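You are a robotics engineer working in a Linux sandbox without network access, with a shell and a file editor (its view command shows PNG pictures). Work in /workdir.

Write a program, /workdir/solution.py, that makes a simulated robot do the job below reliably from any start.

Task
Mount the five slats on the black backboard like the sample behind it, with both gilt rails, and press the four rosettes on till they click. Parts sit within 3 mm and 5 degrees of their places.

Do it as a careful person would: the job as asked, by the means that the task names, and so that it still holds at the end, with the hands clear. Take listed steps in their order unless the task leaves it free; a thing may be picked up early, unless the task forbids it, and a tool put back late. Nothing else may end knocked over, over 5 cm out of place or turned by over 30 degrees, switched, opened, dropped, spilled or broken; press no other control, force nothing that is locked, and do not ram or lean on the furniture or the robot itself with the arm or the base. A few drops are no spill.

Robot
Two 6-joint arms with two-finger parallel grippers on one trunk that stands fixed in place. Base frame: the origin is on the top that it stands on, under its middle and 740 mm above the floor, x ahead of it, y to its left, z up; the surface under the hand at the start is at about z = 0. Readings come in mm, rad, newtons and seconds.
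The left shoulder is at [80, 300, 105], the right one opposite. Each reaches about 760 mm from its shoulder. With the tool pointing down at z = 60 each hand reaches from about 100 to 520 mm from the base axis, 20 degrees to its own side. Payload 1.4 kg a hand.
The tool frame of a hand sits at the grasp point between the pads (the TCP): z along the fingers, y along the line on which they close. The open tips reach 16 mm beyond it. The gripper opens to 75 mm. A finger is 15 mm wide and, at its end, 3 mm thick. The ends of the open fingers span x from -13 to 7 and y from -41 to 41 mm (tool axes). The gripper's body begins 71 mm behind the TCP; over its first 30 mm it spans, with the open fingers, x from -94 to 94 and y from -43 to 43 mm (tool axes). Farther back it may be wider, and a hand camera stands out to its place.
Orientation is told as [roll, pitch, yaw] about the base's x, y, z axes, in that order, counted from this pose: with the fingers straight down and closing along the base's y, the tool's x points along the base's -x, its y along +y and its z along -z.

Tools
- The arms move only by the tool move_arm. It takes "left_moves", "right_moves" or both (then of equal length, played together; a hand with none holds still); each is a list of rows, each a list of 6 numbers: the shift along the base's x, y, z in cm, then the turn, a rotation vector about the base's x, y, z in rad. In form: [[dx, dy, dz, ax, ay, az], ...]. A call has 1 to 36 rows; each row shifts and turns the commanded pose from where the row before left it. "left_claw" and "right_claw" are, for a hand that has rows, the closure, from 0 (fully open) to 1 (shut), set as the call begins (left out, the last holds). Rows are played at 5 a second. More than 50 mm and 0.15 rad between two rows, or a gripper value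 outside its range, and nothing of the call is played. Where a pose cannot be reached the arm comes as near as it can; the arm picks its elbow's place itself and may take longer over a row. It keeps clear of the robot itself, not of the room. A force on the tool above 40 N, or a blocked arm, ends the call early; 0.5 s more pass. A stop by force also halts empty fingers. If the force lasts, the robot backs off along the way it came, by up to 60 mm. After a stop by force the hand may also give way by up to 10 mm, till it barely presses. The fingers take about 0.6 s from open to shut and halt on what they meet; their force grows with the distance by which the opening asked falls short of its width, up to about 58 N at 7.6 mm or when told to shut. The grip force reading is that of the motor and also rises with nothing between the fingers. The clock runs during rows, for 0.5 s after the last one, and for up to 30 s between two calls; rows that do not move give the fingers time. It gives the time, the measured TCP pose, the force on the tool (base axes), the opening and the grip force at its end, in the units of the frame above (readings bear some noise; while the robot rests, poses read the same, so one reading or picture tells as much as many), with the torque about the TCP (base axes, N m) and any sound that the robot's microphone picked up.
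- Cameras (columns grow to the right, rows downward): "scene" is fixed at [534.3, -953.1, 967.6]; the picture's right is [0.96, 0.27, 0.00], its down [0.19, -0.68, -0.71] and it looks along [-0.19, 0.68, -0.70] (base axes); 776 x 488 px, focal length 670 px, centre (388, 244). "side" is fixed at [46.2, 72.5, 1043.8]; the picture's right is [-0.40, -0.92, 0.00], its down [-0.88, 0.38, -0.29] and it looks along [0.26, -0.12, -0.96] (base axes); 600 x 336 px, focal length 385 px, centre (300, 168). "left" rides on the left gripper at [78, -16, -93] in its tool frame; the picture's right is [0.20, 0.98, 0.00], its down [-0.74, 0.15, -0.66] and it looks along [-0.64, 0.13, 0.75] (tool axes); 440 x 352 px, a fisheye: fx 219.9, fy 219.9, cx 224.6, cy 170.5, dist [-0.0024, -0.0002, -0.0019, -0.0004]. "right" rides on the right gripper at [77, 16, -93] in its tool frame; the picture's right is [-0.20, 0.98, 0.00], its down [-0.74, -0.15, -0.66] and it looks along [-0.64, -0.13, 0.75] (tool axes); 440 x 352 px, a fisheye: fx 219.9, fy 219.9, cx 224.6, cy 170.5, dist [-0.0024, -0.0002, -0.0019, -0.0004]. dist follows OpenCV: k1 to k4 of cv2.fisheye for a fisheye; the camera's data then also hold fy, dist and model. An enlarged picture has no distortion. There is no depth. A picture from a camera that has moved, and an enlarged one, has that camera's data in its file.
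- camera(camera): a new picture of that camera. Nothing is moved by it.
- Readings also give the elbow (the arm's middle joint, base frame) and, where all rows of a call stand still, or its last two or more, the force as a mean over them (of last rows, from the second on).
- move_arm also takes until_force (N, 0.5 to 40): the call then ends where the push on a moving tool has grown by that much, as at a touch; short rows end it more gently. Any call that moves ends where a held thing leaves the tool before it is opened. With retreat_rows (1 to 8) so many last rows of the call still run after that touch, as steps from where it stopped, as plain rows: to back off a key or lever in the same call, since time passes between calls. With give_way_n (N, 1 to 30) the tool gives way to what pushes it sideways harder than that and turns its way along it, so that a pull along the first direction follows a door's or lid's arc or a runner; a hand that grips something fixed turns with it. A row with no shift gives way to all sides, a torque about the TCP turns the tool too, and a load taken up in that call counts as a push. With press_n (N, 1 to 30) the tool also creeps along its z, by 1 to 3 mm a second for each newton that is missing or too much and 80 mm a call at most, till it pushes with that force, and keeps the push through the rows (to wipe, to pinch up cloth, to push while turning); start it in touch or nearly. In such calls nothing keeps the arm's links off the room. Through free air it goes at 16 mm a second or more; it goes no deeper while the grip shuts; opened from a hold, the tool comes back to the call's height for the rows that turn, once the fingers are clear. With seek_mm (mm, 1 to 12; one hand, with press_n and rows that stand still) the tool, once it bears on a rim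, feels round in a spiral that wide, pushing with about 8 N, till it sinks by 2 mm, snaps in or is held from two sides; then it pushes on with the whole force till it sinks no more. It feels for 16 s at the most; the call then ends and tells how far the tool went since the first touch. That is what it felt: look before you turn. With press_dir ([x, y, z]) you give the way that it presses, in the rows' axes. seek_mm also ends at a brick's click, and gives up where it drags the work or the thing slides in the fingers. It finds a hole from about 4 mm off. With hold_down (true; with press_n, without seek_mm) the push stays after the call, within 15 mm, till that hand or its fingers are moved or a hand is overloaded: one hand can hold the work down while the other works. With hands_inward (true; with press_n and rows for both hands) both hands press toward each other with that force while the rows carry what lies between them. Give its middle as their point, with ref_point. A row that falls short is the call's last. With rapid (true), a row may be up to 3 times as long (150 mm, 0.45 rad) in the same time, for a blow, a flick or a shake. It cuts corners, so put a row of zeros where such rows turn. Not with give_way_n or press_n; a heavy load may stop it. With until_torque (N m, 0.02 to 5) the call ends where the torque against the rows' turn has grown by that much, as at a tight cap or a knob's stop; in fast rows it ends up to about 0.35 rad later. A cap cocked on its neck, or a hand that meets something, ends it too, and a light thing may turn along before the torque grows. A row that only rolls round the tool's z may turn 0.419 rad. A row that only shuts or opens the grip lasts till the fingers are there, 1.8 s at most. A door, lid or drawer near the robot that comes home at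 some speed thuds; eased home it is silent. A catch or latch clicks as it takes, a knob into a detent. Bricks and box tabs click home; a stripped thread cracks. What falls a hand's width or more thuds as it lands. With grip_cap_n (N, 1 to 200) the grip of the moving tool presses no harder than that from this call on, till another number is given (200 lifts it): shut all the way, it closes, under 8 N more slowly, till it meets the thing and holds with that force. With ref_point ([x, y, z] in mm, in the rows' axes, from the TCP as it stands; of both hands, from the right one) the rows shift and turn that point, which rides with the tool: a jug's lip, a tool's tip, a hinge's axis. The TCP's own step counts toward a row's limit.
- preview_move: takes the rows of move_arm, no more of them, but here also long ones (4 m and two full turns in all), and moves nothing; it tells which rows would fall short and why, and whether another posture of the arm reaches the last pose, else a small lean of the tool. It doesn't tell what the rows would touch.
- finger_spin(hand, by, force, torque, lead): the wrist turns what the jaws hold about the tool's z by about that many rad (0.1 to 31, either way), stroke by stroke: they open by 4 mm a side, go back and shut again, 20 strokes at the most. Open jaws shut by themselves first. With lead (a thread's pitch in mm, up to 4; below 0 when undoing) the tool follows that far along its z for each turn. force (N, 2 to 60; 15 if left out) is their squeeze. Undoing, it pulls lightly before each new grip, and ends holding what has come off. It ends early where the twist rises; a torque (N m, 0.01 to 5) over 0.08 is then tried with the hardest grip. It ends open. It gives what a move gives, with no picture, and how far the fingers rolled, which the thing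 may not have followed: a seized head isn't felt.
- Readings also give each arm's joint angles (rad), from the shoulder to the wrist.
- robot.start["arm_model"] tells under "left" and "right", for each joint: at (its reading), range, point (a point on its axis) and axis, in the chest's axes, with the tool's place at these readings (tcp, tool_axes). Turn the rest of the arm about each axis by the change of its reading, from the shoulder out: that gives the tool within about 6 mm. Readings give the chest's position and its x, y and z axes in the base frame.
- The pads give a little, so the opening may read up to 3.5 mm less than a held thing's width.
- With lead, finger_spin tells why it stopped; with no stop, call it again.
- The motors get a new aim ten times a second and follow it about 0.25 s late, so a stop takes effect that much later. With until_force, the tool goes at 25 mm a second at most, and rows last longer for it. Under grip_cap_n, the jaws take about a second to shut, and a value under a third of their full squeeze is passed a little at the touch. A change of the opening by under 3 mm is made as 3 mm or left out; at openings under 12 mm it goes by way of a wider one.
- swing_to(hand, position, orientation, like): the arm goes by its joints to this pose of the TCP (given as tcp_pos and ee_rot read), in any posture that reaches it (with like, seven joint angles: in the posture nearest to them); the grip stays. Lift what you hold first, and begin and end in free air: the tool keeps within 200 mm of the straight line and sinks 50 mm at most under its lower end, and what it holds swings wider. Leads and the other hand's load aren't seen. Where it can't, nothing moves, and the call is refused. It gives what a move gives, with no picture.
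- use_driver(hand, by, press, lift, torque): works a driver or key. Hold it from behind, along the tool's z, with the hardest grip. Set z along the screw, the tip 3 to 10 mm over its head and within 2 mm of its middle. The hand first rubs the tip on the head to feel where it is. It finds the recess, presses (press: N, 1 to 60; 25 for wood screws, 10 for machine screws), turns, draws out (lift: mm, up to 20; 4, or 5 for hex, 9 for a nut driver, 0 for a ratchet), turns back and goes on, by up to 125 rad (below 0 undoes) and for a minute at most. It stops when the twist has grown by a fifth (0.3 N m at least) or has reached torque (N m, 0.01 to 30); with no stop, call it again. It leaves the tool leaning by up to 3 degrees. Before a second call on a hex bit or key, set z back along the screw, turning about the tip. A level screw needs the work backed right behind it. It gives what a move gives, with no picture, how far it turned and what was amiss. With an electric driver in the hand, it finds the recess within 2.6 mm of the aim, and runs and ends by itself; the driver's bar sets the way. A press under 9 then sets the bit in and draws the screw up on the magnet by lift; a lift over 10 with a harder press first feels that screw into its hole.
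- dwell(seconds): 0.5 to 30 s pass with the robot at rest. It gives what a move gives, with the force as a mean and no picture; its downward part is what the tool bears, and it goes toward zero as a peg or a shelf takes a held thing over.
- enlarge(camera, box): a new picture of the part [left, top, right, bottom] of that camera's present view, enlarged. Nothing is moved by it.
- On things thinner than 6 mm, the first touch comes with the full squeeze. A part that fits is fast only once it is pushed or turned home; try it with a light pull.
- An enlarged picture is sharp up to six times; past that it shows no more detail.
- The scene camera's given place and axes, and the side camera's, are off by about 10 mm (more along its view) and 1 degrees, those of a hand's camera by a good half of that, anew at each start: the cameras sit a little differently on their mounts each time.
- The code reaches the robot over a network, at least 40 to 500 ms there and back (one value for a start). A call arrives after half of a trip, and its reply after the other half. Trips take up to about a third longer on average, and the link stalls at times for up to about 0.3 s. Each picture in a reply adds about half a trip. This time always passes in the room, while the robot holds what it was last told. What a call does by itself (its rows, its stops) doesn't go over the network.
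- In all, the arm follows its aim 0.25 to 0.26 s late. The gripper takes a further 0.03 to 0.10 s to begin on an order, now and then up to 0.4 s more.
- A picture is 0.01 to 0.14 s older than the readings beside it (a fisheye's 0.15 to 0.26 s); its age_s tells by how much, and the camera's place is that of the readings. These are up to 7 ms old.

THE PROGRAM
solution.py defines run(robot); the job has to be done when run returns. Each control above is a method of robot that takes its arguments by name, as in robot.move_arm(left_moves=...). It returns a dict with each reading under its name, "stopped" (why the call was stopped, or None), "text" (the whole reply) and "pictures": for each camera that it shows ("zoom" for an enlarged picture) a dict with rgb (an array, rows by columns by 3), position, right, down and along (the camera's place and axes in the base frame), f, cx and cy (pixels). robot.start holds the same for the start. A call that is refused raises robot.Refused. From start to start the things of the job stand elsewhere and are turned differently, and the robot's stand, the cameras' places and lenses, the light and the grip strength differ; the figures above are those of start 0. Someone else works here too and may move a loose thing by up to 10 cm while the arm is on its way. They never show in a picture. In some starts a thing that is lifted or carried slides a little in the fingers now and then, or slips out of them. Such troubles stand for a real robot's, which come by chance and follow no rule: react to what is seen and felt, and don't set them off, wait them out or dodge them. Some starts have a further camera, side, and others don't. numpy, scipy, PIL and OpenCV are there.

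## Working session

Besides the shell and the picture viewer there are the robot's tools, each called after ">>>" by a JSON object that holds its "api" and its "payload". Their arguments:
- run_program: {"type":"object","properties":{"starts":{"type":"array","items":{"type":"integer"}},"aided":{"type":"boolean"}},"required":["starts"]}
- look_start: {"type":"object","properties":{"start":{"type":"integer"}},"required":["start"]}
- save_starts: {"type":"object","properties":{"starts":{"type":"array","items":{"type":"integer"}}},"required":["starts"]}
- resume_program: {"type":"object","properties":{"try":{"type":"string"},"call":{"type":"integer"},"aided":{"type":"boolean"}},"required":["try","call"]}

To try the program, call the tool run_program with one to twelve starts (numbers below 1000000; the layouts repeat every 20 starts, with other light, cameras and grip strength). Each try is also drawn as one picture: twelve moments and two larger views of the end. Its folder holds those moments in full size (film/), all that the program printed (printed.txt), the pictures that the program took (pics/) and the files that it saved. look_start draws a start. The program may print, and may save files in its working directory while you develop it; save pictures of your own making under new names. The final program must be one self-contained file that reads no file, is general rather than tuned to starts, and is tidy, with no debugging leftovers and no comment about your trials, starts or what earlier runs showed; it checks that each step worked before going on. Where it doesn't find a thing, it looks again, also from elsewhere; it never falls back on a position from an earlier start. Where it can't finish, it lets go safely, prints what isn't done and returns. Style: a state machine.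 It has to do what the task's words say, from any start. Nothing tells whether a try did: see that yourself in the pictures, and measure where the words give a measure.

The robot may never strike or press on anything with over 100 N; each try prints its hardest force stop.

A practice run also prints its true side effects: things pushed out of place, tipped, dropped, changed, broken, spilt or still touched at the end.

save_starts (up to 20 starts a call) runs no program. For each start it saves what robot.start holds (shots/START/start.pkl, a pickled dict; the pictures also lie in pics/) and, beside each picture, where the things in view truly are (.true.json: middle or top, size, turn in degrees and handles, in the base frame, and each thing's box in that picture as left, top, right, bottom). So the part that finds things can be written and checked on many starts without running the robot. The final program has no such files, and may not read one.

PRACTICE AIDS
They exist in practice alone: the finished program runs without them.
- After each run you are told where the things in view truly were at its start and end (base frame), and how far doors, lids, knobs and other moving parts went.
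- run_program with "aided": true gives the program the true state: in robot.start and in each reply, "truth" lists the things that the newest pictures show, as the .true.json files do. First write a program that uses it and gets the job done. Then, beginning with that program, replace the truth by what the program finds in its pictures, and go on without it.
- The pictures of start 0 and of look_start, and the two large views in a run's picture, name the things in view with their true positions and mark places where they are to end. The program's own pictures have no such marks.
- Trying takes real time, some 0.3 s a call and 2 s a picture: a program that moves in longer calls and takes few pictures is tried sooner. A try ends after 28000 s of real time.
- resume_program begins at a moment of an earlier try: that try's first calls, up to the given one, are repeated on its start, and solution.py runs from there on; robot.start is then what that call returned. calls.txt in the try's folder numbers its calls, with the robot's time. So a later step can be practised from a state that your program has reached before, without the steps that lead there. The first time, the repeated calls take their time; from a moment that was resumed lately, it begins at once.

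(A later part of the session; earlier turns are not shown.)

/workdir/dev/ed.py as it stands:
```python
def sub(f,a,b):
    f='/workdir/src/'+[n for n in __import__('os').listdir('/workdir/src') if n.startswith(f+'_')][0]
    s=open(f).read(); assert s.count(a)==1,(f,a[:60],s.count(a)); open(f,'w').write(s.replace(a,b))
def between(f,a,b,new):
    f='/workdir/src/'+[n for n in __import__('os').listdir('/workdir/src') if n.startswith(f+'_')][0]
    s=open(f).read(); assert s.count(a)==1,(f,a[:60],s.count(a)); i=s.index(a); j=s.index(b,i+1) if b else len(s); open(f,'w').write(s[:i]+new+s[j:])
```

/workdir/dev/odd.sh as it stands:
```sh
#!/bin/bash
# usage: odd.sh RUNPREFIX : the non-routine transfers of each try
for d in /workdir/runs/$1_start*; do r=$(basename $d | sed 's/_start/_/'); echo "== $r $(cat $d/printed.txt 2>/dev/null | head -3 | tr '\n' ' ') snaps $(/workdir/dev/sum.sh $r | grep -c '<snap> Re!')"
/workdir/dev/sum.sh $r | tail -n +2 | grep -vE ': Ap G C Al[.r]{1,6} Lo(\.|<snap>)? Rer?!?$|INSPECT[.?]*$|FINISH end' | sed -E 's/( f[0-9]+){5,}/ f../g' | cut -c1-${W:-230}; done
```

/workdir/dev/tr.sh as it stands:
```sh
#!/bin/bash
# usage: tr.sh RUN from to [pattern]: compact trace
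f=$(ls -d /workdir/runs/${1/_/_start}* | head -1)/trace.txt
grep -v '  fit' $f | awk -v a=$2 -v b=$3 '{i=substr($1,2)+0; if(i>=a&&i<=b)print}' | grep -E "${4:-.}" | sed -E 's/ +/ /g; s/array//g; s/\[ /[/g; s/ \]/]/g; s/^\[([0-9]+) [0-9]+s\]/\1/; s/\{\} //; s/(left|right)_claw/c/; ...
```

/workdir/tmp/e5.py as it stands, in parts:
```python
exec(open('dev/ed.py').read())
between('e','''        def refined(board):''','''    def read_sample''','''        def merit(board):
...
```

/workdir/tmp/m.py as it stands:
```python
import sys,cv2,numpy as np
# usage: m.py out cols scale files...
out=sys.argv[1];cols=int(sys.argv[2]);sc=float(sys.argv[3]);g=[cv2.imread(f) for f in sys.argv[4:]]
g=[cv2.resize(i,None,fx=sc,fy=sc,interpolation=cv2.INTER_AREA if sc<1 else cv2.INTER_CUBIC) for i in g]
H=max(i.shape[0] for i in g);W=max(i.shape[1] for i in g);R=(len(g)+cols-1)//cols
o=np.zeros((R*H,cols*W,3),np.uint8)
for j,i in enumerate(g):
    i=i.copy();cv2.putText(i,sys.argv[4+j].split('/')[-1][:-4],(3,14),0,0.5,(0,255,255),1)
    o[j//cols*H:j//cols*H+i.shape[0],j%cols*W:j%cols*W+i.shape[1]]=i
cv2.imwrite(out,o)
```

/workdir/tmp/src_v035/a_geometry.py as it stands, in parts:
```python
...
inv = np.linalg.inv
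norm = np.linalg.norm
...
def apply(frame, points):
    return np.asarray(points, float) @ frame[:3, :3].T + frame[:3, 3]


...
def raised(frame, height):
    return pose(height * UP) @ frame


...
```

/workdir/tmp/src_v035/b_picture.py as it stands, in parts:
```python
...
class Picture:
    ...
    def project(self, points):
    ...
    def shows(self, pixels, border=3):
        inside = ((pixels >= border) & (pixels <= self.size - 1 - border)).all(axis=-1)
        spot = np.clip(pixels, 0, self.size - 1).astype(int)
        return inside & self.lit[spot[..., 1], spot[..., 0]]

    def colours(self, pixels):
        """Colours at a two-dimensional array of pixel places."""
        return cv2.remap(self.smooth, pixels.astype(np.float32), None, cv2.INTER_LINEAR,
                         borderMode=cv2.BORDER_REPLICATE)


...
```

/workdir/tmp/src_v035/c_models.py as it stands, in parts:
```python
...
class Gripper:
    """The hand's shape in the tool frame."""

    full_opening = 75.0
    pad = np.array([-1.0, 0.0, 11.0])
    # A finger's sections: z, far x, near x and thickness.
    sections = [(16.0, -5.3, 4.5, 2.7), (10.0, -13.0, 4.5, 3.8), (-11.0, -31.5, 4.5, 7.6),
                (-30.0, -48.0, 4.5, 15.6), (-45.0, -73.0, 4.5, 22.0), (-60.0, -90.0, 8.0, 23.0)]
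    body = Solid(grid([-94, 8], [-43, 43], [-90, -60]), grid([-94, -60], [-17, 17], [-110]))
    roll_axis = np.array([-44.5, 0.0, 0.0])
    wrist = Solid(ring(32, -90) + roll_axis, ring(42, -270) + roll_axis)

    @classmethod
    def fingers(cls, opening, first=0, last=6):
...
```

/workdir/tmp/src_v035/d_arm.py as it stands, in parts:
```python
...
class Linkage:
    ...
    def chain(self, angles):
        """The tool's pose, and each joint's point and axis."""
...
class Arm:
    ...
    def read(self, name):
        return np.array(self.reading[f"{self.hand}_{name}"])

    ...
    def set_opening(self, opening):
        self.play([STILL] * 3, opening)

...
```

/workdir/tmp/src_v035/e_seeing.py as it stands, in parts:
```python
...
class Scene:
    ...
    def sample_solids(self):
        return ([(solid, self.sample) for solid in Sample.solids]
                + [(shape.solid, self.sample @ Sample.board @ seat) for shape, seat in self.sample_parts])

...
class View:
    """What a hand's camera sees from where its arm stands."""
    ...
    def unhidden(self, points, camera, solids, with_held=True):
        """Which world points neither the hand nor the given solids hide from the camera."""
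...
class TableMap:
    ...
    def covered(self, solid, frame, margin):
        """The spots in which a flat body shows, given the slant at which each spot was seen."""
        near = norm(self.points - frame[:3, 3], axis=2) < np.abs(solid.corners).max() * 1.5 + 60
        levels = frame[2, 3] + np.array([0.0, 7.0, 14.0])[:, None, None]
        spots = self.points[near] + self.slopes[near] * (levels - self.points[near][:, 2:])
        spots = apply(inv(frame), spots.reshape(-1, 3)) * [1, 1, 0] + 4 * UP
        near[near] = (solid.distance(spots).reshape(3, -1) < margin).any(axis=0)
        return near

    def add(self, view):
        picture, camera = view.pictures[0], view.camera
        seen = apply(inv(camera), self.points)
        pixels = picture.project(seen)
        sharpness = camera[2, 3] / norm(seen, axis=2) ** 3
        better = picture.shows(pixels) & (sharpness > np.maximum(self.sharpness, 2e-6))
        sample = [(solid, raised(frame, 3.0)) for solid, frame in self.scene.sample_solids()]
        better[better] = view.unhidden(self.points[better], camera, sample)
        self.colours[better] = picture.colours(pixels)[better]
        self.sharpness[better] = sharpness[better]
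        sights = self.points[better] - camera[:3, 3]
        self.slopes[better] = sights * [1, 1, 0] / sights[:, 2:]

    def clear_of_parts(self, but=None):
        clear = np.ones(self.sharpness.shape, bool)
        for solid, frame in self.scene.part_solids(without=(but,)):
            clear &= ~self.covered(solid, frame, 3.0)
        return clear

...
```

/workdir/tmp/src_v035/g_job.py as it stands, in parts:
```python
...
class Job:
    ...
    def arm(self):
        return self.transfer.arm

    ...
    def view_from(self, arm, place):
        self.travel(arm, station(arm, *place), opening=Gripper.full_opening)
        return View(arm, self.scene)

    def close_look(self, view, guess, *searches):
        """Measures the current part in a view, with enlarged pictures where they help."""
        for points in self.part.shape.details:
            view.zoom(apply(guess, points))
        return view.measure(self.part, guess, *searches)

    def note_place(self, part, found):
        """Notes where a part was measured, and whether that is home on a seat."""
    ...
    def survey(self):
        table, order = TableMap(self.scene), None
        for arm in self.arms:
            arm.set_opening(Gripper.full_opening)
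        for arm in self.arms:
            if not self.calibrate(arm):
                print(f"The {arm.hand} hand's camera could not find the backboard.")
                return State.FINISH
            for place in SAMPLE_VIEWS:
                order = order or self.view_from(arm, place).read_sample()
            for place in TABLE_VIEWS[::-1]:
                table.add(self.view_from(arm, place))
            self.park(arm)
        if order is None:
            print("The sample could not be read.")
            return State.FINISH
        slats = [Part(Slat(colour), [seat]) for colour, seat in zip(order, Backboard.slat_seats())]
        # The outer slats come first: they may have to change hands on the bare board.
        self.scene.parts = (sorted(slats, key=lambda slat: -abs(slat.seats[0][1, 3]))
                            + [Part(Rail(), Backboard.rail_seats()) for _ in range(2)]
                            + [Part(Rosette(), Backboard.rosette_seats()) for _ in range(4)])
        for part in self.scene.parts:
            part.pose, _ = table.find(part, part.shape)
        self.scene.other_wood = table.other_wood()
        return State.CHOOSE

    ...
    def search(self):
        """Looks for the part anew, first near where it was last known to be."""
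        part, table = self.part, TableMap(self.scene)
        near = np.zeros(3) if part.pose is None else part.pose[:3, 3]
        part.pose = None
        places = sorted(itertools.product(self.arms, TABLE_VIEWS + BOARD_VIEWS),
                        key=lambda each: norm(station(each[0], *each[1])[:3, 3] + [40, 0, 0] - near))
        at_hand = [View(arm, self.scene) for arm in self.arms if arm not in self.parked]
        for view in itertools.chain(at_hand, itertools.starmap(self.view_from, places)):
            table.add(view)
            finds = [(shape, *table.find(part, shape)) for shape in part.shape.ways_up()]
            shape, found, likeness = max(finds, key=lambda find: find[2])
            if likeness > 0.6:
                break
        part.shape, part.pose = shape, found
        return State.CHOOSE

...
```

View /workdir/tmp/o.png

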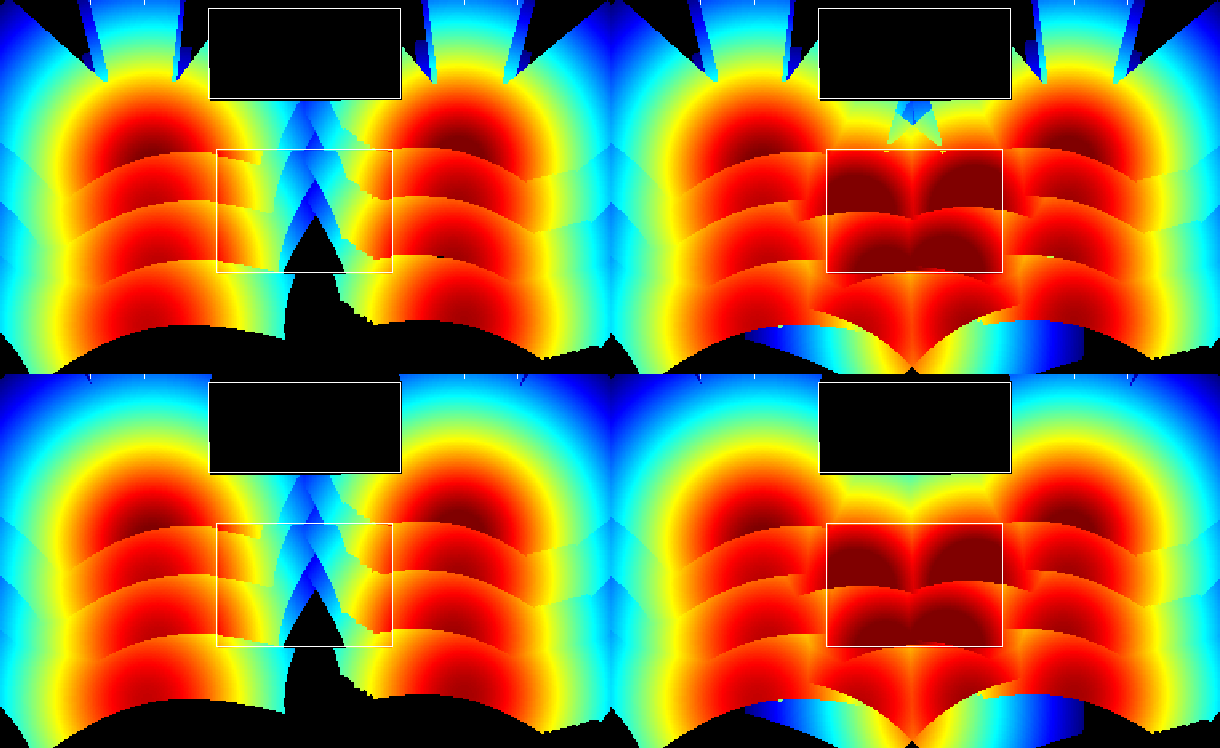

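```bash
cd /workdir && cat dev/ed.py && cat dev/build.sh && python - <<'E'
exec(open('dev/ed.py').read())
sub('g','''        return View(arm, self.scene)

    def close_look''','''        return View(arm, self.scene)

    def views_past_fingers(self, arm, place):
        """Two views from one place, so that the second shows what the open fingers hide in the first."""
        first = self.view_from(arm, place)
        arm.set_opening(Gripper.narrow_opening)
        return [first, View(arm, self.scene)]

    def close_look''')
sub('g','''                table.add(self.view_from(arm, place))
''','''                table.add(self.views_past_fingers(arm, place))
''')
sub('g','''        for view in itertools.chain(at_hand, itertools.starmap(self.view_from, places)):
            table.add(view)
''','''        for views in itertools.chain([at_hand], itertools.starmap(self.views_past_fingers, places)):
            table.add(views)
''')
sub('c','''    full_opening = 75.0
''','''    full_opening = 75.0
    narrow_opening = 13.0
''')
between('e','    def add(self, view):','    def clear_of_parts','''    def add(self, views):
        sample = [(solid, raised(frame, 3.0)) for solid, frame in self.scene.sample_solids()]
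        for view in views:
            picture, camera = view.pictures[0], view.camera
            seen = apply(inv(camera), self.points)
            pixels = picture.project(seen)
            sharpness = camera[2, 3] / norm(seen, axis=2) ** 3
            better = picture.shows(pixels) & (sharpness > np.maximum(1.05 * self.sharpness, 2e-6))
            better[better] = view.unhidden(self.points[better], camera, sample)
            self.colours[better] = picture.colours(pixels)[better]
            self.sharpness[better] = sharpness[better]
            sights = self.points[better] - camera[:3, 3]
            self.slopes[better] = sights * [1, 1, 0] / sights[:, 2:]

''')
sub('e','''        near = norm(self.points - frame[:3, 3], axis=2) < np.abs(solid.corners).max() * 1.5 + 60
''','''        near = norm(self.points - frame[:3, 3], axis=2) < np.abs(solid.corners).max() * 1.5 + 60 + 2 * frame[2, 3]
''')
E
diff -r tmp/src_v035 src; cat dev/hooks.py | head -120
```

```text
def sub(f,a,b):
    f='/workdir/src/'+[n for n in __import__('os').listdir('/workdir/src') if n.startswith(f+'_')][0]
    s=open(f).read(); assert s.count(a)==1,(f,a[:60],s.count(a)); open(f,'w').write(s.replace(a,b))
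def between(f,a,b,new):
    f='/workdir/src/'+[n for n in __import__('os').listdir('/workdir/src') if n.startswith(f+'_')][0]
    s=open(f).read(); assert s.count(a)==1,(f,a[:60],s.count(a)); i=s.index(a); j=s.index(b,i+1) if b else len(s); open(f,'w').write(s[:i]+new+s[j:])
#!/bin/bash
# usage: build.sh [final | 'extra python']
cd /workdir
if [ "$1" = final ]; then cat src/[a-g]_*.py > solution.py; else cat src/[a-g]_*.py dev/hooks.py > solution.py; printf '%s\n' "$1" >> solution.py; fi
python -m py_compile solution.py && wc -l solution.py
diff -r tmp/src_v035/c_models.py src/c_models.py
67a68
>     narrow_opening = 13.0
diff -r tmp/src_v035/e_seeing.py src/e_seeing.py
280c280
<         near = norm(self.points - frame[:3, 3], axis=2) < np.abs(solid.corners).max() * 1.5 + 60
---
>         near = norm(self.points - frame[:3, 3], axis=2) < np.abs(solid.corners).max() * 1.5 + 60 + 2 * frame[2, 3]
287,292c287
<     def add(self, view):
<         picture, camera = view.pictures[0], view.camera
<         seen = apply(inv(camera), self.points)
<         pixels = picture.project(seen)
<         sharpness = camera[2, 3] / norm(seen, axis=2) ** 3
<         better = picture.shows(pixels) & (sharpness > np.maximum(self.sharpness, 2e-6))
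---
>     def add(self, views):
294,298c289,299
<         better[better] = view.unhidden(self.points[better], camera, sample)
<         self.colours[better] = picture.colours(pixels)[better]
<         self.sharpness[better] = sharpness[better]
<         sights = self.points[better] - camera[:3, 3]
<         self.slopes[better] = sights * [1, 1, 0] / sights[:, 2:]
---
>         for view in views:
>             picture, camera = view.pictures[0], view.camera
>             seen = apply(inv(camera), self.points)
>             pixels = picture.project(seen)
>             sharpness = camera[2, 3] / norm(seen, axis=2) ** 3
>             better = picture.shows(pixels) & (sharpness > np.maximum(1.05 * self.sharpness, 2e-6))
>             better[better] = view.unhidden(self.points[better], camera, sample)
>             self.colours[better] = picture.colours(pixels)[better]
>             self.sharpness[better] = sharpness[better]
>             sights = self.points[better] - camera[:3, 3]
>             self.slopes[better] = sights * [1, 1, 0] / sights[:, 2:]
diff -r tmp/src_v035/g_job.py src/g_job.py
135a136,141
>     def views_past_fingers(self, arm, place):
>         """Two views from one place, so that the second shows what the open fingers hide in the first."""
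>         first = self.view_from(arm, place)
>         arm.set_opening(Gripper.narrow_opening)
>         return [first, View(arm, self.scene)]
> 
188c194
<                 table.add(self.view_from(arm, place))
---
>                 table.add(self.views_past_fingers(arm, place))
228,229c234,235
<         for view in itertools.chain(at_hand, itertools.starmap(self.view_from, places)):
<             table.add(view)
---
>         for views in itertools.chain([at_hand], itertools.starmap(self.views_past_fingers, places)):
>             table.add(views)


# ---- development hooks (not part of the final program) ----
import sys as _sys, pickle as _pk, os as _os, time as _time, traceback as _tb
np.set_printoptions(precision=2, suppress=True, linewidth=220)
_F = open('trace.txt', 'w'); _os.makedirs('ov', exist_ok=True)
class _Log:
    def __init__(s, robot):
        s.r = robot; s.start = robot.start; s.items = [('start', {}, robot.start)]; s.Refused = robot.Refused; s.t = 0
    def __getattr__(s, n):
        def f(**k):
            r = getattr(s.r, n)(**k); s.items.append((n, k, r)); s.t = r.get('time_s', s.t)
            if n == 'move_arm':
                odd = [l for l in r['text'].split('\n') if not any(l.startswith(p) for p in ('time_s', 'left_', 'right_', 'chest', 'head pan', 'left joints allow', 'right joints allow'))]
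                h = 'left' if 'left_moves' in k else 'right'
                _say('   mv', h[0], len(k[h + '_moves']), {a: b for a, b in k.items() if 'moves' not in a}, r[h + '_tcp_pos'], 'w', r[h + '_width'], 'F', r.get(h + '_mean force'), r['stopped'] or '', ' | '.join(odd))
            return r
        return f
_R = [None]
def _say(*a):
    print(f'[{len(_R[0].items) - 1} {_R[0].t:.0f}s]', *a, file=_F); _F.flush()
def _p(M): return None if M is None else np.r_[M[:3, 3], np.degrees(Rotation.from_matrix(M[:3, :3]).as_euler('xyz'))]
def _draw(p, o):
    sc = 2 if p.fisheye is not None else 1.6
    im = cv2.resize(np.clip(p.rgb * 1.2, 0, 255).astype('u1'), None, fx=sc, fy=sc, interpolation=cv2.INTER_CUBIC)
    for u in p.project(o.points):
        if np.abs(u).max() < 3000: cv2.circle(im, tuple(np.round(((u + .5) * sc - .5) * 8).astype(int)), 7, (0, 255, 255), -1, cv2.LINE_AA, 3)
    return im
_fo = fit_outline; _n = [0]; _sup = []
def fit_outline(pictures, outline_for, *a, **k):
    f = _fo(pictures, outline_for, *a, **k); o = outline_for(f.pose).moved(f.pose); _n[0] += 1
    if len(o.points): cv2.imwrite(f'ov/{len(_R[0].items) - 1:03d}_{_n[0]:03d}.jpg', np.hstack([_draw(p, o)[:704] for p in pictures])[..., ::-1])
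    _sup.append(int(100 * f.support)); _say('      fit', _n[0], round(f.support, 2), f.count); return f
def _wrap(cls, name, after):
    g = getattr(cls, name)
    def f(self, *a, **k):
        pre = getattr(self, 'tool', None) if cls is View else None
        n = len(_sup); r = g(self, *a, **k); self._k = len(_sup) - n; after(self, r, pre, *a); return r
    setattr(cls, name, f)
_wrap(View, 'measure', lambda s, r, pre, part, guess, *a: _say('    measure', part.shape.name + ' ON SIDE' * part.shape.on_side + ' FACE DOWN' * part.shape.face_down, _p(r), 'd', None if r is None else _p(inv(guess) @ r), 'sup', _sup[len(_sup) - s._k:]))
_wrap(View, 'register', lambda s, r, pre, *a: _say('    register', r, _sup[-1], s.tool[:3, 3] - pre[:3, 3], np.degrees(rotation_vector(s.tool @ inv(pre)))))
_wrap(View, 'find_backboard', lambda s, r, pre, *a: _say('    board', r, s.tool[:3, 3] - pre[:3, 3], np.degrees(rotation_vector(s.tool @ inv(pre)))))
_wrap(View, 'read_sample', lambda s, r, pre: _say('    sample', r, _p(s.scene.sample)))
_wrap(Arm, 'calibrate', lambda s, r, pre, *a: _say('    calib', np.std([twist_between(s.tool_at(q, s.errors) @ s.eye, c) * [1, 1, 1, 57, 57, 57] for q, c in s.sightings], axis=0), 'eye', s.eye[:3, 3] - s.told_eye[:3, 3], 'mount', s.errors[3, :3], 'base', _p(nudged(s.base, s.errors[2]))))
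_wrap(TableMap, 'find', lambda s, r, pre, part, shape: (_say('    find', shape.name + ' FACE DOWN' * shape.face_down, _p(r[0]), f'likeness={100*r[1]:.0f}'), cv2.imwrite(f'ov/{len(_R[0].items) - 1:03d}_map.png', s.colours[::-1, ::-1, ::-1].astype('u1'))))
_wrap(Job, 'note_place', lambda s, r, pre, part, f: _say('    note', part.shape.name, 'SEATED' if part.seat is not None else 'loose'))
_wrap(Planner, 'next_transfer', lambda s, r, pre: _say('    plan', s.part.shape.name, 'ON SIDE' * s.part.shape.on_side, r and (r.arm.hand, 'pick', (s.part.pose @ r.grasp.pose)[:3, 3], np.degrees(tool_angles(s.part.pose @ r.grasp.pose)), 'to', _p(r.target), np.degrees(tool_angles(r.target @ r.grasp.pose)), r.seat is not None, round(float(r.cost), 1))))
_hm = hole_misses
def hole_misses(*a):
    r = _hm(*a)
    if _sys._getframe(1).f_code.co_name in ('align', 'lower', 'still_home'): _say('    misses', (apply(a[1], a[0].holes) - apply(a[2], a[0].holes)).ravel())
    return r
for _s in State:
    if _s is not State.DONE:
        def _mk(name, g):
            def f(self):
                t = _time.process_time(); _say(name.upper(), self.part.shape.name if self.part else '')
                keep = [(a, a.robot) for a in self.arms]
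                if name in _SAVE:
                    for a, _ in keep: a.robot = None
                    _pk.dump(_dump(self), open(f'job_{len(_R[0].items) - 1:03d}_{name}.pkl', 'wb'))
                    for a, r in keep: a.robot = r
                r = g(self)
                if _STOP(self, name, r): return State.DONE
                return r
            return f
        setattr(Job, _s.name.lower(), _mk(_s.name.lower(), getattr(Job, _s.name.lower())))
def _dump(job):
    return dict(arms=[{k: v for k, v in vars(a).items() if k in ('base', 'errors', 'eye', 'told_eye', 'sightings', 'gains')} for a in job.arms], sample=job.scene.sample, wood=job.scene.other_wood,
                parts=[(p.shape.name, p.seats, p.pose, p.seat) for p in job.scene.parts], start={k: v for k, v in _START[0].items() if k != 'pictures'})
_SAVE = ('choose',); _START = [None]
def _STOP(job, name, nxt): return False
def run(robot):
    R = _R[0] = _Log(robot); _START[0] = robot.start
    try:
        if _RESUME:
            d = _pk.load(open(_RESUME, 'rb')); _START[0] = d['start']
            pics = _pk.load(open(_os.path.dirname(_RESUME) + '/start.pkl', 'rb'))
            R.start = pics; job = Job(R); job.parked = set()
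            for a, v in zip(job.arms, d['arms']): vars(a).update(v); a.set_opening(a.opening); a.reading = R.items[-1][2]
            job.scene.sample = d['sample']; job.scene.other_wood = d['wood']
            job.scene.parts = [Part(Slat(n.split()[0]) if 'slat' in n else Rail() if 'rail' in n else Rosette(), *rest) for n, *rest in d['parts']]
            for p in job.scene.parts: p.clicked = p.shape.pressed and p.seat is not None
            _pk.dump(pics, open('start.pkl', 'wb'))
            state = State.CHOOSE
            while state is not State.DONE: state = getattr(job, state.name.lower())()
        else:
            _pk.dump(dict(robot.start), open('start.pkl', 'wb')); Job(R).run()
    except Exception:
        _say(_tb.format_exc()); print(_tb.format_exc())
    finally:
        _pk.dump(R.items, open('log.pkl', 'wb'))
_RESUME = None
```

```bash
cd /workdir && dev/build.sh ""
```

```text
2053 solution.py
```

>>> {"api": "run_program", "payload": {"starts": [1687,1803,1829]}}

```text
start 1687: the program ran to its end; ended at 1141 s after 427 calls; force stops 0; side effects: none; picture: runs/036_start1687/film.png
truly, at the start (base frame, mm): small red slat middle [272.0, -250.0, 6.0], turned -77.0 degrees; small blue slat middle [330.0, 312.0, 6.0], turned -99.0 degrees; small purple slat middle [263.0, -139.0, 6.0], turned -81.0 degrees; small green slat middle [310.0, 452.0, 6.0], turned -93.0 degrees; small orange slat middle [312.0, 388.0, 6.0], turned -92.0 degrees; gilt rail middle [512.0, 253.0, 6.0], turned -91.0 degrees; gilt rail middle [484.0, -95.0, 6.0], turned -93.0 degrees; red rosette middle [599.0, 321.0, 9.0], turned 94.0 degrees; red rosette middle [657.0, 289.0, 9.0], turned 83.0 degrees; red rosette middle [608.0, -143.0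, 9.0], turned -37.0 degrees; red rosette middle [535.0, -174.0, 9.0], turned 74.0 degrees; medium butterfly key middle [369.0, -327.0, 11.0], turned -86.0 degrees; brass thumb nut middle [464.0, -328.0, 8.0], turned 90.0 degrees; brass thumb nut middle [464.0, -391.0, 8.0], turned 90.0 degrees; pale batten middle [314.0, -393.0, 9.0], turned -89.0 degrees; large butterfly key middle [264.0, -327.0, 11.0], turned -95.0 degrees
truly, at the end (base frame, mm): small red slat middle [317.0, 196.0, 26.0], turned -90.0 degrees; small blue slat middle [322.0, 142.0, 26.0], turned -90.0 degrees; small purple slat middle [327.0, 88.0, 26.0], turned -90.0 degrees; small green slat middle [322.0, 34.0, 26.0], turned -90.0 degrees; small orange slat middle [317.0, -20.0, 26.0], turned -90.0 degrees; gilt rail middle [344.0, 89.0, 38.0], turned -90.0 degrees; gilt rail middle [249.0, 88.0, 38.0], turned -90.0 degrees; red rosette middle [249.0, -60.0, 53.0], turned 34.0 degrees; red rosette middle [249.0, 236.0, 53.0], turned 86.0 degrees; red rosette middle [344.0, 236.0, 53.0], turned 98.0 degrees; red rosette middle [344.0, -60.0, 53.0], turned 75.0 degrees; large butterfly key middle [264.0, -327.0, 11.0], turned -95.0 degrees; medium butterfly key middle [369.0, -327.0, 11.0], turned -86.0 degrees; pale batten middle [314.0, -393.0, 9.0], turned -89.0 degrees; brass thumb nut middle [464.0, -328.0, 8.0], turned 90.0 degrees; brass thumb nut middle [464.0, -391.0, 8.0], turned 90.0 degrees

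start 1803: the program ran to its end; ended at 1108 s after 453 calls; force stops 0; side effects: none; picture: runs/036_start1803/film.png
truly, at the start (base frame, mm): small red slat middle [285.0, -323.0, 6.0], turned -93.0 degrees; small blue slat middle [327.0, 220.0, 6.0], turned -92.0 degrees; small purple slat middle [278.0, -237.0, 6.0], turned -92.0 degrees; small green slat middle [392.0, 365.0, 6.0], turned 90.0 degrees; small orange slat middle [278.0, 284.0, 6.0], turned -90.0 degrees; gilt rail middle [498.0, 166.0, 6.0], turned -90.0 degrees; gilt rail middle [491.0, -206.0, 6.0], turned -84.0 degrees; red rosette middle [549.0, 189.0, 9.0], turned 26.0 degrees; red rosette middle [549.0, 320.0, 9.0], turned -129.0 degrees; red rosette middle [554.0, -241.0, 9.0], turned 98.0 degrees; red rosette middle [434.0, -346.0, 9.0], turned 87.0 degrees; medium butterfly key middle [369.0, -427.0, 11.0], turned -86.0 degrees; brass thumb nut middle [464.0, -428.0, 8.0], turned 90.0 degrees; large butterfly key middle [264.0, -427.0, 11.0], turned -95.0 degrees; brass thumb nut middle [464.0, -491.0, 8.0], turned 90.0 degrees; pale batten middle [314.0, -493.0, 9.0], turned -89.0 degrees
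truly, at the end (base frame, mm): small red slat middle [317.0, 95.0, 26.0], turned -90.0 degrees; small blue slat middle [323.0, 41.0, 26.0], turned -90.0 degrees; small purple slat middle [328.0, -13.0, 26.0], turned -90.0 degrees; small green slat middle [323.0, -66.0, 26.0], turned -90.0 degrees; small orange slat middle [318.0, -120.0, 26.0], turned -90.0 degrees; gilt rail middle [344.0, -13.0, 38.0], turned -90.0 degrees; gilt rail middle [249.0, -13.0, 38.0], turned -90.0 degrees; red rosette middle [344.0, 135.0, 53.0], turned -4.0 degrees; red rosette middle [250.0, -161.0, 53.0], turned 165.0 degrees; red rosette middle [249.0, 135.0, 53.0], turned 163.0 degrees; red rosette middle [345.0, -161.0, 53.0], turned 87.0 degrees; large butterfly key middle [264.0, -427.0, 11.0], turned -95.0 degrees; medium butterfly key middle [369.0, -427.0, 11.0], turned -86.0 degrees; pale batten middle [314.0, -493.0, 9.0], turned -89.0 degrees; brass thumb nut middle [464.0, -428.0, 8.0], turned 90.0 degrees; brass thumb nut middle [464.0, -491.0, 8.0], turned 90.0 degrees

start 1829: the program ran to its end; ended at 1106 s after 424 calls; force stops 0; side effects: none; picture: runs/036_start1829/film.png
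truly, at the start (base frame, mm): small red slat middle [244.0, -192.0, 6.0], turned -84.0 degrees; small blue slat middle [262.0, 306.0, 6.0], turned -95.0 degrees; small purple slat middle [364.0, -121.0, 6.0], turned -93.0 degrees; small green slat middle [288.0, 474.0, 6.0], turned -93.0 degrees; small orange slat middle [352.0, 386.0, 6.0], turned -90.0 degrees; gilt rail middle [505.0, 292.0, 6.0], turned -88.0 degrees; gilt rail middle [495.0, -83.0, 6.0], turned -90.0 degrees; red rosette middle [618.0, 306.0, 9.0], turned -172.0 degrees; red rosette middle [551.0, 390.0, 9.0], turned 88.0 degrees; red rosette middle [621.0, -134.0, 9.0], turned 83.0 degrees; red rosette middle [589.0, -231.0, 9.0], turned 89.0 degrees; medium butterfly key middle [369.0, -327.0, 11.0], turned -86.0 degrees; brass thumb nut middle [464.0, -328.0, 8.0], turned 90.0 degrees; brass thumb nut middle [464.0, -391.0, 8.0], turned 90.0 degrees; pale batten middle [314.0, -393.0, 9.0], turned -89.0 degrees; large butterfly key middle [264.0, -327.0, 11.0], turned -95.0 degrees
truly, at the end (base frame, mm): small red slat middle [317.0, 196.0, 26.0], turned -90.0 degrees; small blue slat middle [323.0, 142.0, 26.0], turned -90.0 degrees; small purple slat middle [327.0, 88.0, 26.0], turned -90.0 degrees; small green slat middle [323.0, 34.0, 26.0], turned -90.0 degrees; small orange slat middle [317.0, -20.0, 26.0], turned -90.0 degrees; gilt rail middle [250.0, 88.0, 38.0], turned -90.0 degrees; gilt rail middle [344.0, 88.0, 38.0], turned -90.0 degrees; red rosette middle [249.0, 236.0, 53.0], turned -172.0 degrees; red rosette middle [344.0, -60.0, 53.0], turned -16.0 degrees; red rosette middle [344.0, 236.0, 53.0], turned -111.0 degrees; red rosette middle [249.0, -60.0, 53.0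], turned -15.0 degrees; large butterfly key middle [264.0, -327.0, 11.0], turned -95.0 degrees; medium butterfly key middle [369.0, -327.0, 11.0], turned -86.0 degrees; pale batten middle [314.0, -393.0, 9.0], turned -89.0 degrees; brass thumb nut middle [464.0, -328.0, 8.0], turned 90.0 degrees; brass thumb nut middle [464.0, -391.0, 8.0], turned 90.0 degrees
```

```bash
cd /workdir && dev/odd.sh 036 | cut -c1-220; for s in 1687 1803 1829; do W=120 dev/tr.sh 036_$s 0 80 'find'; done; ls runs/036_start1687/ov/*map.png
```

```text
== 036_1687  snaps 4
372 rosette L(348,209 y-15 l44)->(110,235 y0)~ c8.7: Ap
== 036_1803  snaps 4
297 rosette R(250,-229 y0 l20)->(-48,148 y60) c2.0: Ap G C Al.... Lo. C Al.. Lo<snap> Re!
364 rosette L(247,338 y0 l20)->(-48,-148 y-60) c2.0: Ap G C Al.. Lo. C Al... Lo. C Al.. Lo<snap> Re!
== 036_1829  snaps 4
74 find red slat [-45. -345. 0. 0. 0. 12.] likeness=86
74 find orange slat [-6. 303. 0. 0. 0. 0.] likeness=89
74 find blue slat [6. 231. 0. 0. 0. -6.] likeness=81
74 find green slat [-12. 369. 0. 0. 0. -6.] likeness=78
74 find purple slat [-66. -231. 0. 0. 0. 6.] likeness=82
74 find gilt rail [187.8 -186.1 0. 0. 0. 87.] likeness=94
74 find gilt rail [215.7 167.7 0. 0. 0. 90.] likeness=94
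74 find rosette [237.2 -263.3 0. 0. 0. 0.] likeness=100
74 find rosette [302.1 235.6 0. 0. 0. 0.] likeness=97
74 find rosette [311.3 -235.5 0. 0. 0. 0.] likeness=94
74 find rosette [357.7 204.8 0. 0. 0. 0.] likeness=79
74 find red slat [-33. -312. 0. 0. 0. 0.] likeness=81
74 find orange slat [-42. 300. 0. 0. 0. 0.] likeness=91
74 find blue slat [0. 237. 0. 0. 0. 0.] likeness=83
74 find green slat [123. 381. 0. 0. 0. 180.] likeness=79
74 find purple slat [-51. -225. 0. 0. 0. 0.] likeness=80
74 find gilt rail [194.2 -195.5 0. 0. 0. 96.] likeness=92
74 find gilt rail [200.1 180.3 0. 0. 0. 90.] likeness=88
74 find rosette [255.9 -229.4 0. 0. 0. 0.] likeness=100
74 find rosette [135.5 -334.4 0. 0. 0. 0.] likeness=100
74 find rosette [252.6 337.6 0. 0. 0. 0.] likeness=100
74 find rosette [252.6 205.0 0. 0. 0. 0.] likeness=99
74 find red slat [-72. -282. 0. 0. 0. 6.] likeness=88
74 find orange slat [33. 297. 0. 0. 0. 0.] likeness=91
74 find blue slat [-60. 222. 0. 0. 0. -6.] likeness=86
74 find green slat [-36. 387. 0. 0. 0. -6.] likeness=78
74 find purple slat [36. -207. 0. 0. 0. -6.] likeness=79
74 find gilt rail [209.4 201.6 0. 0. 0. 93.] likeness=92
74 find gilt rail [197.6 -170.9 0. 0. 0. 90.] likeness=86
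74 find rosette [252.6 300.4 0. 0. 0. 0.] likeness=100
74 find rosette [290.2 -319.2 0. 0. 0. 0.] likeness=98
74 find rosette [321.1 -223.4 0. 0. 0. 0.] likeness=94
74 find rosette [317.4 217.1 0. 0. 0. 0.] likeness=92
runs/036_start1687/ov/074_map.png
```

```bash
cd /workdir && python tmp/m.py tmp/o.png 2 1.7 runs/036_start1687/ov/074_map.png runs/036_start1803/ov/074_map.png runs/036_start1829/ov/074_map.png runs/035_start1687/ov/058_map.png
```

```text
(no output)
```

View /workdir/tmp/o.png

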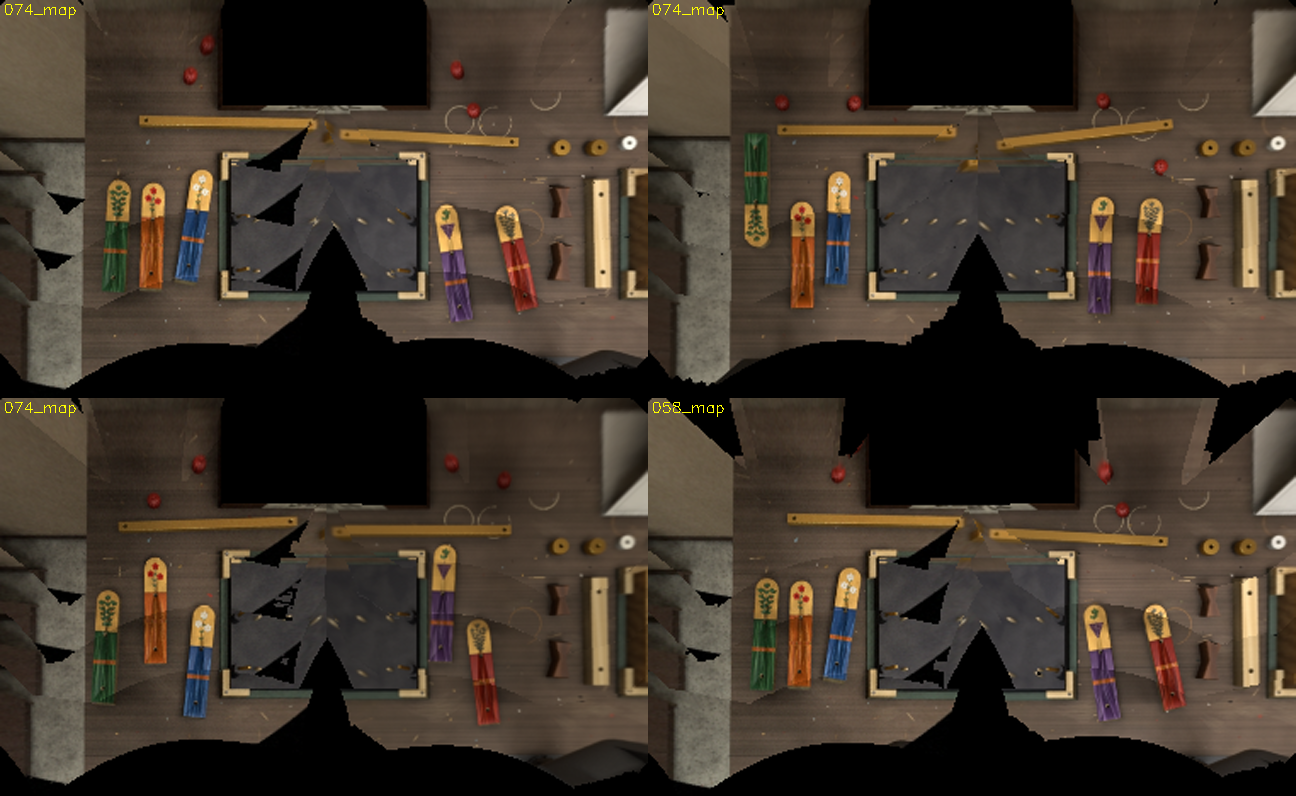

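```bash
cd /workdir && cat src/a_geometry.py src/b_picture.py
```

```text
"""Mounts five slats and two rails on the backboard like the sample, and presses four rosettes on.

The arms' own readings are too coarse for the pins, so every step is steered by the hand cameras:
each arm is first calibrated on the backboard's pins, and each part is measured where it lies, in
the fingers and on its seat. Lengths are in millimetres. The world frame lies on the table under
the middle of the pins, with x toward the sample and z up.
"""

import copy
import itertools
import re
from collections import Counter
from dataclasses import dataclass, field, replace
from enum import Enum, auto

import cv2
import numpy as np
from scipy.optimize import least_squares, linear_sum_assignment
from scipy.spatial import ConvexHull
from scipy.spatial.transform import Rotation

# ----------------------------------------------------------------------------
# Rigid poses (4 x 4 matrices) and convex bodies
# ----------------------------------------------------------------------------

UP = np.array([0.0, 0.0, 1.0])
TOOL_DOWN = np.diag([-1.0, 1.0, -1.0])
inv = np.linalg.inv
norm = np.linalg.norm


def unit(vectors):
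    return vectors / (norm(vectors, axis=-1, keepdims=True) + 1e-12)


def rotation(vector):
    return cv2.Rodrigues(np.array(vector, float))[0]


def rotation_vector(frame):
    return Rotation.from_matrix(frame[:3, :3]).as_rotvec()


def pose(place, axes=None):
    result = np.eye(4)
    result[:3, 3] = place
    if axes is not None:
        result[:3, :3] = axes
    return result


def flat_pose(x, y, z, yaw=0.0):
    return pose([x, y, z], rotation(yaw * UP))


def tool_pose(place, yaw=0.0, lean=0.0, roll=0.0):
    """Fingers down, facing along yaw, leaning forward by lean and sideways by roll."""
    return pose(place, Rotation.from_euler("xyz", [roll, -lean, yaw]).as_matrix() @ TOOL_DOWN)


def tool_angles(frame):
    """Yaw, lean and roll, as tool_pose takes them."""
    roll, pitch, yaw = Rotation.from_matrix(frame[:3, :3] @ TOOL_DOWN).as_euler("xyz")
    return np.array([yaw, -pitch, roll])


def apply(frame, points):
    return np.asarray(points, float) @ frame[:3, :3].T + frame[:3, 3]


def nudged(frame, twist):
    """The frame shifted and turned about its own origin, in its own axes."""
    return frame @ pose(twist[:3], rotation(twist[3:]))


def twist_between(start, end):
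    """The twist with which nudged(start, twist) is end."""
    step = inv(start) @ end
    return np.r_[step[:3, 3], rotation_vector(step)]


def raised(frame, height):
    return pose(height * UP) @ frame


def yaw_of(frame):
    return np.arctan2(frame[1, 0], frame[0, 0])


def tilt_of(frame):
    return np.arccos(np.clip(frame[2, 2], -1.0, 1.0))


def wrapped(angle):
    return (angle + np.pi) % (2 * np.pi) - np.pi


def grid(*axes):
    return np.array(list(itertools.product(*axes)), float)


def ring(radius, height, count=8):
    angle = np.arange(count) * 2 * np.pi / count
    return np.c_[radius * np.cos(angle), radius * np.sin(angle), np.full(count, height)]


class Solid:
    """A convex body: the hull of the given groups of corners."""

    def __init__(self, *corners):
        self.corners = np.vstack(corners)
        self.hull = ConvexHull(self.corners)
        self.planes = np.unique(self.hull.equations.round(4), axis=0)

    def skin(self, spacing=6.0):
        """Points along the body's edges."""
        edges = {tuple(sorted(pair)) for face in self.hull.simplices for pair in itertools.combinations(face, 2)}
        ends = self.corners[np.array(list(edges))]
        points = np.vstack([np.linspace(a, b, int(norm(b - a) / spacing) + 2) for a, b in ends])
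        return np.unique(points.round(1), axis=0)

    def distance(self, points):
        """How far outside the points lie, at the least; negative inside."""
        return (points @ self.planes[:, :3].T + self.planes[:, 3]).max(axis=1)

    def hides(self, eye, points, margin):
        """Which of the points the body, grown by margin, hides from the eye."""
        start = self.planes[:, :3] @ eye + self.planes[:, 3] - margin
        slope = (points - eye) @ self.planes[:, :3].T
        crossing = -start / np.where(np.abs(slope) < 1e-9, 1e-9, slope)
        enters = np.where(slope < 0, crossing, 0.0).max(axis=1)
        leaves = np.where(slope >= 0, crossing, 1.0).min(axis=1)
        return enters < leaves


# ----------------------------------------------------------------------------
# Pictures, and fitting outlines to their edges
# ----------------------------------------------------------------------------

TOO_DARK = 22.0
# From this much green on, a colour may be that of a light mirrored in the part.
GLARE = 200.0


class Picture:
    """One picture with its lens. Points are given in the camera's own axes."""

    def __init__(self, data, gains=1.0):
        self.rgb = (np.asarray(data["rgb"]) * gains).astype(np.float32)
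        self.focal = np.array([data["f"], data.get("fy", data["f"])], float)
        self.centre = np.array([data["cx"], data["cy"]], float) - 0.5
        self.fisheye = data.get("dist")
        axes = np.array([data["right"], data["down"], data["along"]], float).T
        self.told_pose = pose(data["position"], Rotation.from_matrix(axes).as_matrix())
        self.size = np.array(self.rgb.shape[1::-1])
        self.smooth = cv2.GaussianBlur(self.rgb, (0, 0), 0.6 if self.fisheye is not None else 0.9)
        lit = (self.rgb.max(axis=2) > 3).astype(np.uint8)
        self.lit = cv2.erode(cv2.dilate(lit, np.ones((7, 7))), np.ones((15, 15))) > 0

    def with_colours(self, smooth):
        picture = copy.copy(self)
        picture.smooth = smooth.astype(np.float32)
        return picture

    def project(self, points):
        if self.fisheye is None:
            return self.centre + self.focal * points[..., :2] / np.maximum(points[..., 2:], 1e-3)
        radius = norm(points[..., :2], axis=-1, keepdims=True) + 1e-9
        angle = np.arctan2(radius, points[..., 2:])
        bent = angle * (1 + sum(k * angle ** (2 * n + 2) for n, k in enumerate(self.fisheye)))
        bent = np.where(angle < 1.4, bent, 10.0)
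        return self.centre + self.focal * bent * points[..., :2] / radius

    def rays(self, pixels):
        plane = (np.asarray(pixels, float) - self.centre) / self.focal
        if self.fisheye is None:
            return unit(np.c_[plane, np.ones(len(plane))])
        bent = angle = norm(plane, axis=1) + 1e-9
        for _ in range(4):
            angle = bent / (1 + sum(k * angle ** (2 * n + 2) for n, k in enumerate(self.fisheye)))
        return np.c_[plane * (np.sin(angle) / bent)[:, None], np.cos(angle)]

    def shows(self, pixels, border=3):
        inside = ((pixels >= border) & (pixels <= self.size - 1 - border)).all(axis=-1)
        spot = np.clip(pixels, 0, self.size - 1).astype(int)
        return inside & self.lit[spot[..., 1], spot[..., 0]]

    def colours(self, pixels):
        """Colours at a two-dimensional array of pixel places."""
        return cv2.remap(self.smooth, pixels.astype(np.float32), None, cv2.INTER_LINEAR,
                         borderMode=cv2.BORDER_REPLICATE)


@dataclass
class Outline:
    """Points on a body's edges. Seen from the eye, the edge runs counterclockwise round the
    side on which the channel, a mix of red, green, blue and perhaps gildedness, is the higher."""

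    points: np.ndarray
    tangents: np.ndarray
    channels: np.ndarray
    weights: np.ndarray

    @staticmethod
    def of(points, tangents, channel, weight=1.0):
        count = len(points)
        return Outline(np.asarray(points, float), np.broadcast_to(tangents, (count, 3)),
                       np.broadcast_to(np.r_[channel, 0][:4], (count, 4)), np.full(count, weight))

    @staticmethod
    def joined(outlines):
        return Outline(*(np.concatenate(column) for column in zip(*(vars(o).values() for o in outlines))))

    def only(self, chosen):
        return Outline(*(column[chosen] for column in vars(self).values()))

    def moved(self, frame):
        return Outline(apply(frame, self.points), self.tangents @ frame[:3, :3].T, self.channels, self.weights)


def line_outline(start, end, count, channel, weight=1.0):
    start, end = np.array(start, float), np.array(end, float)
    share = (np.arange(count)[:, None] + 0.5) / count
    return Outline.of(start + share * (end - start), unit(end - start), channel, weight)


def arc_outline(centre, radius, first, last, count, channel, weight=1.0):
    angle = first + (np.arange(count) + 0.5) / count * (last - first)
    spoke = np.c_[np.cos(angle), np.sin(angle), np.zeros(count)]
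    return Outline.of(centre + radius * spoke, np.sign(last - first) * np.cross(UP, spoke), channel, weight)


def turned_outline(foot, profile, eye, count, channel, weight=1.0):
    """Silhouette of an upright turned shape; profile lists (radius, height)."""
    radius, height = np.array(profile, float).T
    sight = unit(foot + UP * height.mean() - eye)
    across = unit(np.cross(sight, UP) + 1e-9)
    angle = (np.arange(count)[:, None] + 0.5) / count * 2 * np.pi
    normal = np.cos(angle) * across + np.sin(angle) * np.cross(sight, across)
    level = (np.outer(norm(normal[:, :2], axis=1), radius) + np.outer(normal[:, 2], height)).argmax(axis=1)
    points = foot + unit(normal * [1, 1, 0]) * radius[level, None] + np.outer(height[level], UP)
    widest = height[radius == radius.max()]
    for side, rise in itertools.product((1, -1), np.arange(widest.min() + 2, widest.max(), 3.0)):
        points = np.vstack([points, foot + side * radius.max() * across + rise * UP])
        normal = np.vstack([normal, side * across])
    return Outline.of(points, np.cross(normal, sight), channel, weight)


@dataclass
class Fit:
    """A body's pose in a camera's axes, and how well the picture bears it out."""

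    pose: np.ndarray
    support: float
    count: int


def gildedness(colours):
    """A measure that is the same for shaded, lit and glaring gold, and zero for other colours."""
    red, green, blue = np.moveaxis(colours, -1, 0)
    gold = np.min([green - 1.3 * blue, 2 * green - 1.1 * red, 2 * red - 1.8 * green], axis=0)
    return np.clip(np.maximum(gold, green - GLARE), 0, 25)


def edge_normals(picture, outline):
    along = unit(picture.project(outline.points + 0.05 * outline.tangents) - picture.project(outline.points))
    return np.c_[-along[:, 1], along[:, 0]]


def find_edges(picture, outline, reach):
    """Looks for the outline's edges within reach (pixels) across it.
    Gives its normals, the edge pixels, which were found and which were in view."""
    pixels, normals = picture.project(outline.points), edge_normals(picture, outline)
    along = np.c_[normals[:, 1], -normals[:, 0]]
    steps = np.arange(-round(2 * reach) - 4, round(2 * reach) + 5) * 0.5
    track = pixels[:, None] + steps[None, :, None] * normals[:, None]
    colours = sum(picture.colours(track + s * along[:, None]) for s in (-0.7, 0.7)) / 2
    gilded = gildedness(colours)
    level = np.einsum("nsc,nc->ns", np.dstack([colours, gilded]), outline.channels)
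    fall, steps = level[:, :-4] - level[:, 4:], steps[2:-2]
    peak = np.zeros(fall.shape, bool)
    peak[:, 1:-1] = (fall[:, 1:-1] >= fall[:, :-2]) & (fall[:, 1:-1] > fall[:, 2:])
    best = (fall * peak * np.exp(-0.5 * (steps / reach) ** 2)).argmax(axis=1)
    rows = np.arange(len(best))
    strength = fall[rows, best] * peak[rows, best]
    mass = np.clip(fall - 0.65 * strength[:, None], 0, None) * (np.abs(steps - steps[best, None]) < 1.6)
    offset = (mass * steps).sum(axis=1) / (mass.sum(axis=1) + 1e-9)
    gold_on_gold = (outline.channels[:, 3] > 0) & (gilded[:, -4:].mean(axis=1) > 12)
    in_view = picture.shows(pixels) & (outline.points[:, 2] > 5) & (colours.max(axis=(1, 2)) > TOO_DARK) & ~gold_on_gold
    return normals, pixels + offset[:, None] * normals, in_view & (strength > 3.0), in_view


def fit_outline(pictures, outline_for, guess, spread, slack=(5.0, 3.0, 1.5, 0.8), anchor=None):
    """Fits a body's pose in the axes of the camera that took the pictures.

    outline_for(pose) gives the body's visible outline in its own frame. spread is the
    doubt in the anchor (the guess, unless given) along and about the body's axes.
    slack lists, round by round, how many millimetres the edges are looked for."""
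    current, anchor = guess, guess if anchor is None else anchor
    prior = np.diag(np.asarray(spread, float) ** -2)
    for millimetres in slack:
        outline = outline_for(current)
        if len(outline.points) < 6:
            return Fit(current, 0.0, 0)
        placed, matches, shown = outline.moved(current), [], []
        for picture in pictures:
            scale = picture.focal[0] / np.median(norm(placed.points, axis=1))
            reach = float(np.clip(millimetres * scale, 2.0, 30.0))
            normals, edges, found, in_view = find_edges(picture, placed, reach)
            grain = max(1.0, 0.2 * scale)
            matches.append((picture, outline.only(found), normals[found], edges[found], reach, grain))
            shown.append(max(in_view.sum(), 1))
        for tightness in (0.6, 0.35, 0.2):
            information, pull, hits = prior.copy(), prior @ twist_between(current, anchor), []
            for picture, part, normals, edges, reach, grain in matches:
                points = apply(current, part.points)
                pixels = picture.project(points)
                slope = np.stack([((picture.project(points + 0.01 * axis) - pixels) * normals).sum(axis=1) * 100
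                                  for axis in current[:3, :3].T], axis=1)
                jacobian = np.c_[slope, np.cross(part.points, slope)]
                miss = ((edges - pixels) * normals).sum(axis=1)
                weight = part.weights / (1 + (miss / max(0.6 * grain, tightness * reach)) ** 2) ** 2
                weight /= max(grain, reach / 4) ** 2
                information += jacobian.T @ (weight[:, None] * jacobian)
                pull += jacobian.T @ (weight * miss)
                hits.append((np.abs(miss) < max(1.0, 0.4 * reach)).sum())
            current = nudged(current, np.linalg.solve(information, pull))
    return Fit(current, np.average(np.divide(hits, shown), weights=np.minimum(shown, 25)), sum(hits))
```

```bash
cd /workdir && cp -r src tmp/src_v036 && dev/build.sh final && awk 'length>120' solution.py | wc -l && grep -nE 'open\(|pickle|imwrite|imread|truth|_say|import os|TODO|start [0-9]|trial' solution.py; grep -n 'print(' solution.py; python -m pyflakes solution.py 2>&1 | head; md5sum solution.py; head -30 runs/036_start1687/calls.txt | cut -c1-200; grep -c . runs/036_start1687/calls.txt; grep -iE 'snap|heard' runs/036_start1687/calls.txt | head -5 | cut -c1-250
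```

```text
1959 solution.py
0
1556:                print(f"The robot refused a call: {refusal}")
1651:                print(f"The {arm.hand} hand's camera could not find the backboard.")
1659:            print("The sample could not be read.")
1951:            print("Not done: nothing is mounted.")
1954:                print(f"Not done: one {part.shape.name} is not mounted.")
python3.13: No module named pyflakes
b860222ec5ec264275c2fb2f06a52cf3  solution.py
1 1.3 s move_arm
2 2.7 s move_arm
3 10.3 s move_arm
4 10.6 s camera
5 10.9 s camera
6 17.7 s move_arm
7 17.9 s camera
8 24.7 s move_arm
9 24.9 s camera
10 32.5 s move_arm
11 32.8 s camera
12 40.0 s move_arm
13 40.3 s camera
14 47.6 s move_arm
15 47.8 s camera
16 54.4 s move_arm
17 54.7 s camera
18 63.3 s move_arm
19 63.5 s camera
20 69.7 s move_arm
21 70.0 s camera
22 75.7 s move_arm
23 75.9 s camera
24 78.0 s move_arm
25 78.3 s camera
26 80.9 s move_arm
27 84.1 s move_arm
28 84.3 s camera
29 86.2 s move_arm
30 86.5 s camera
427
```

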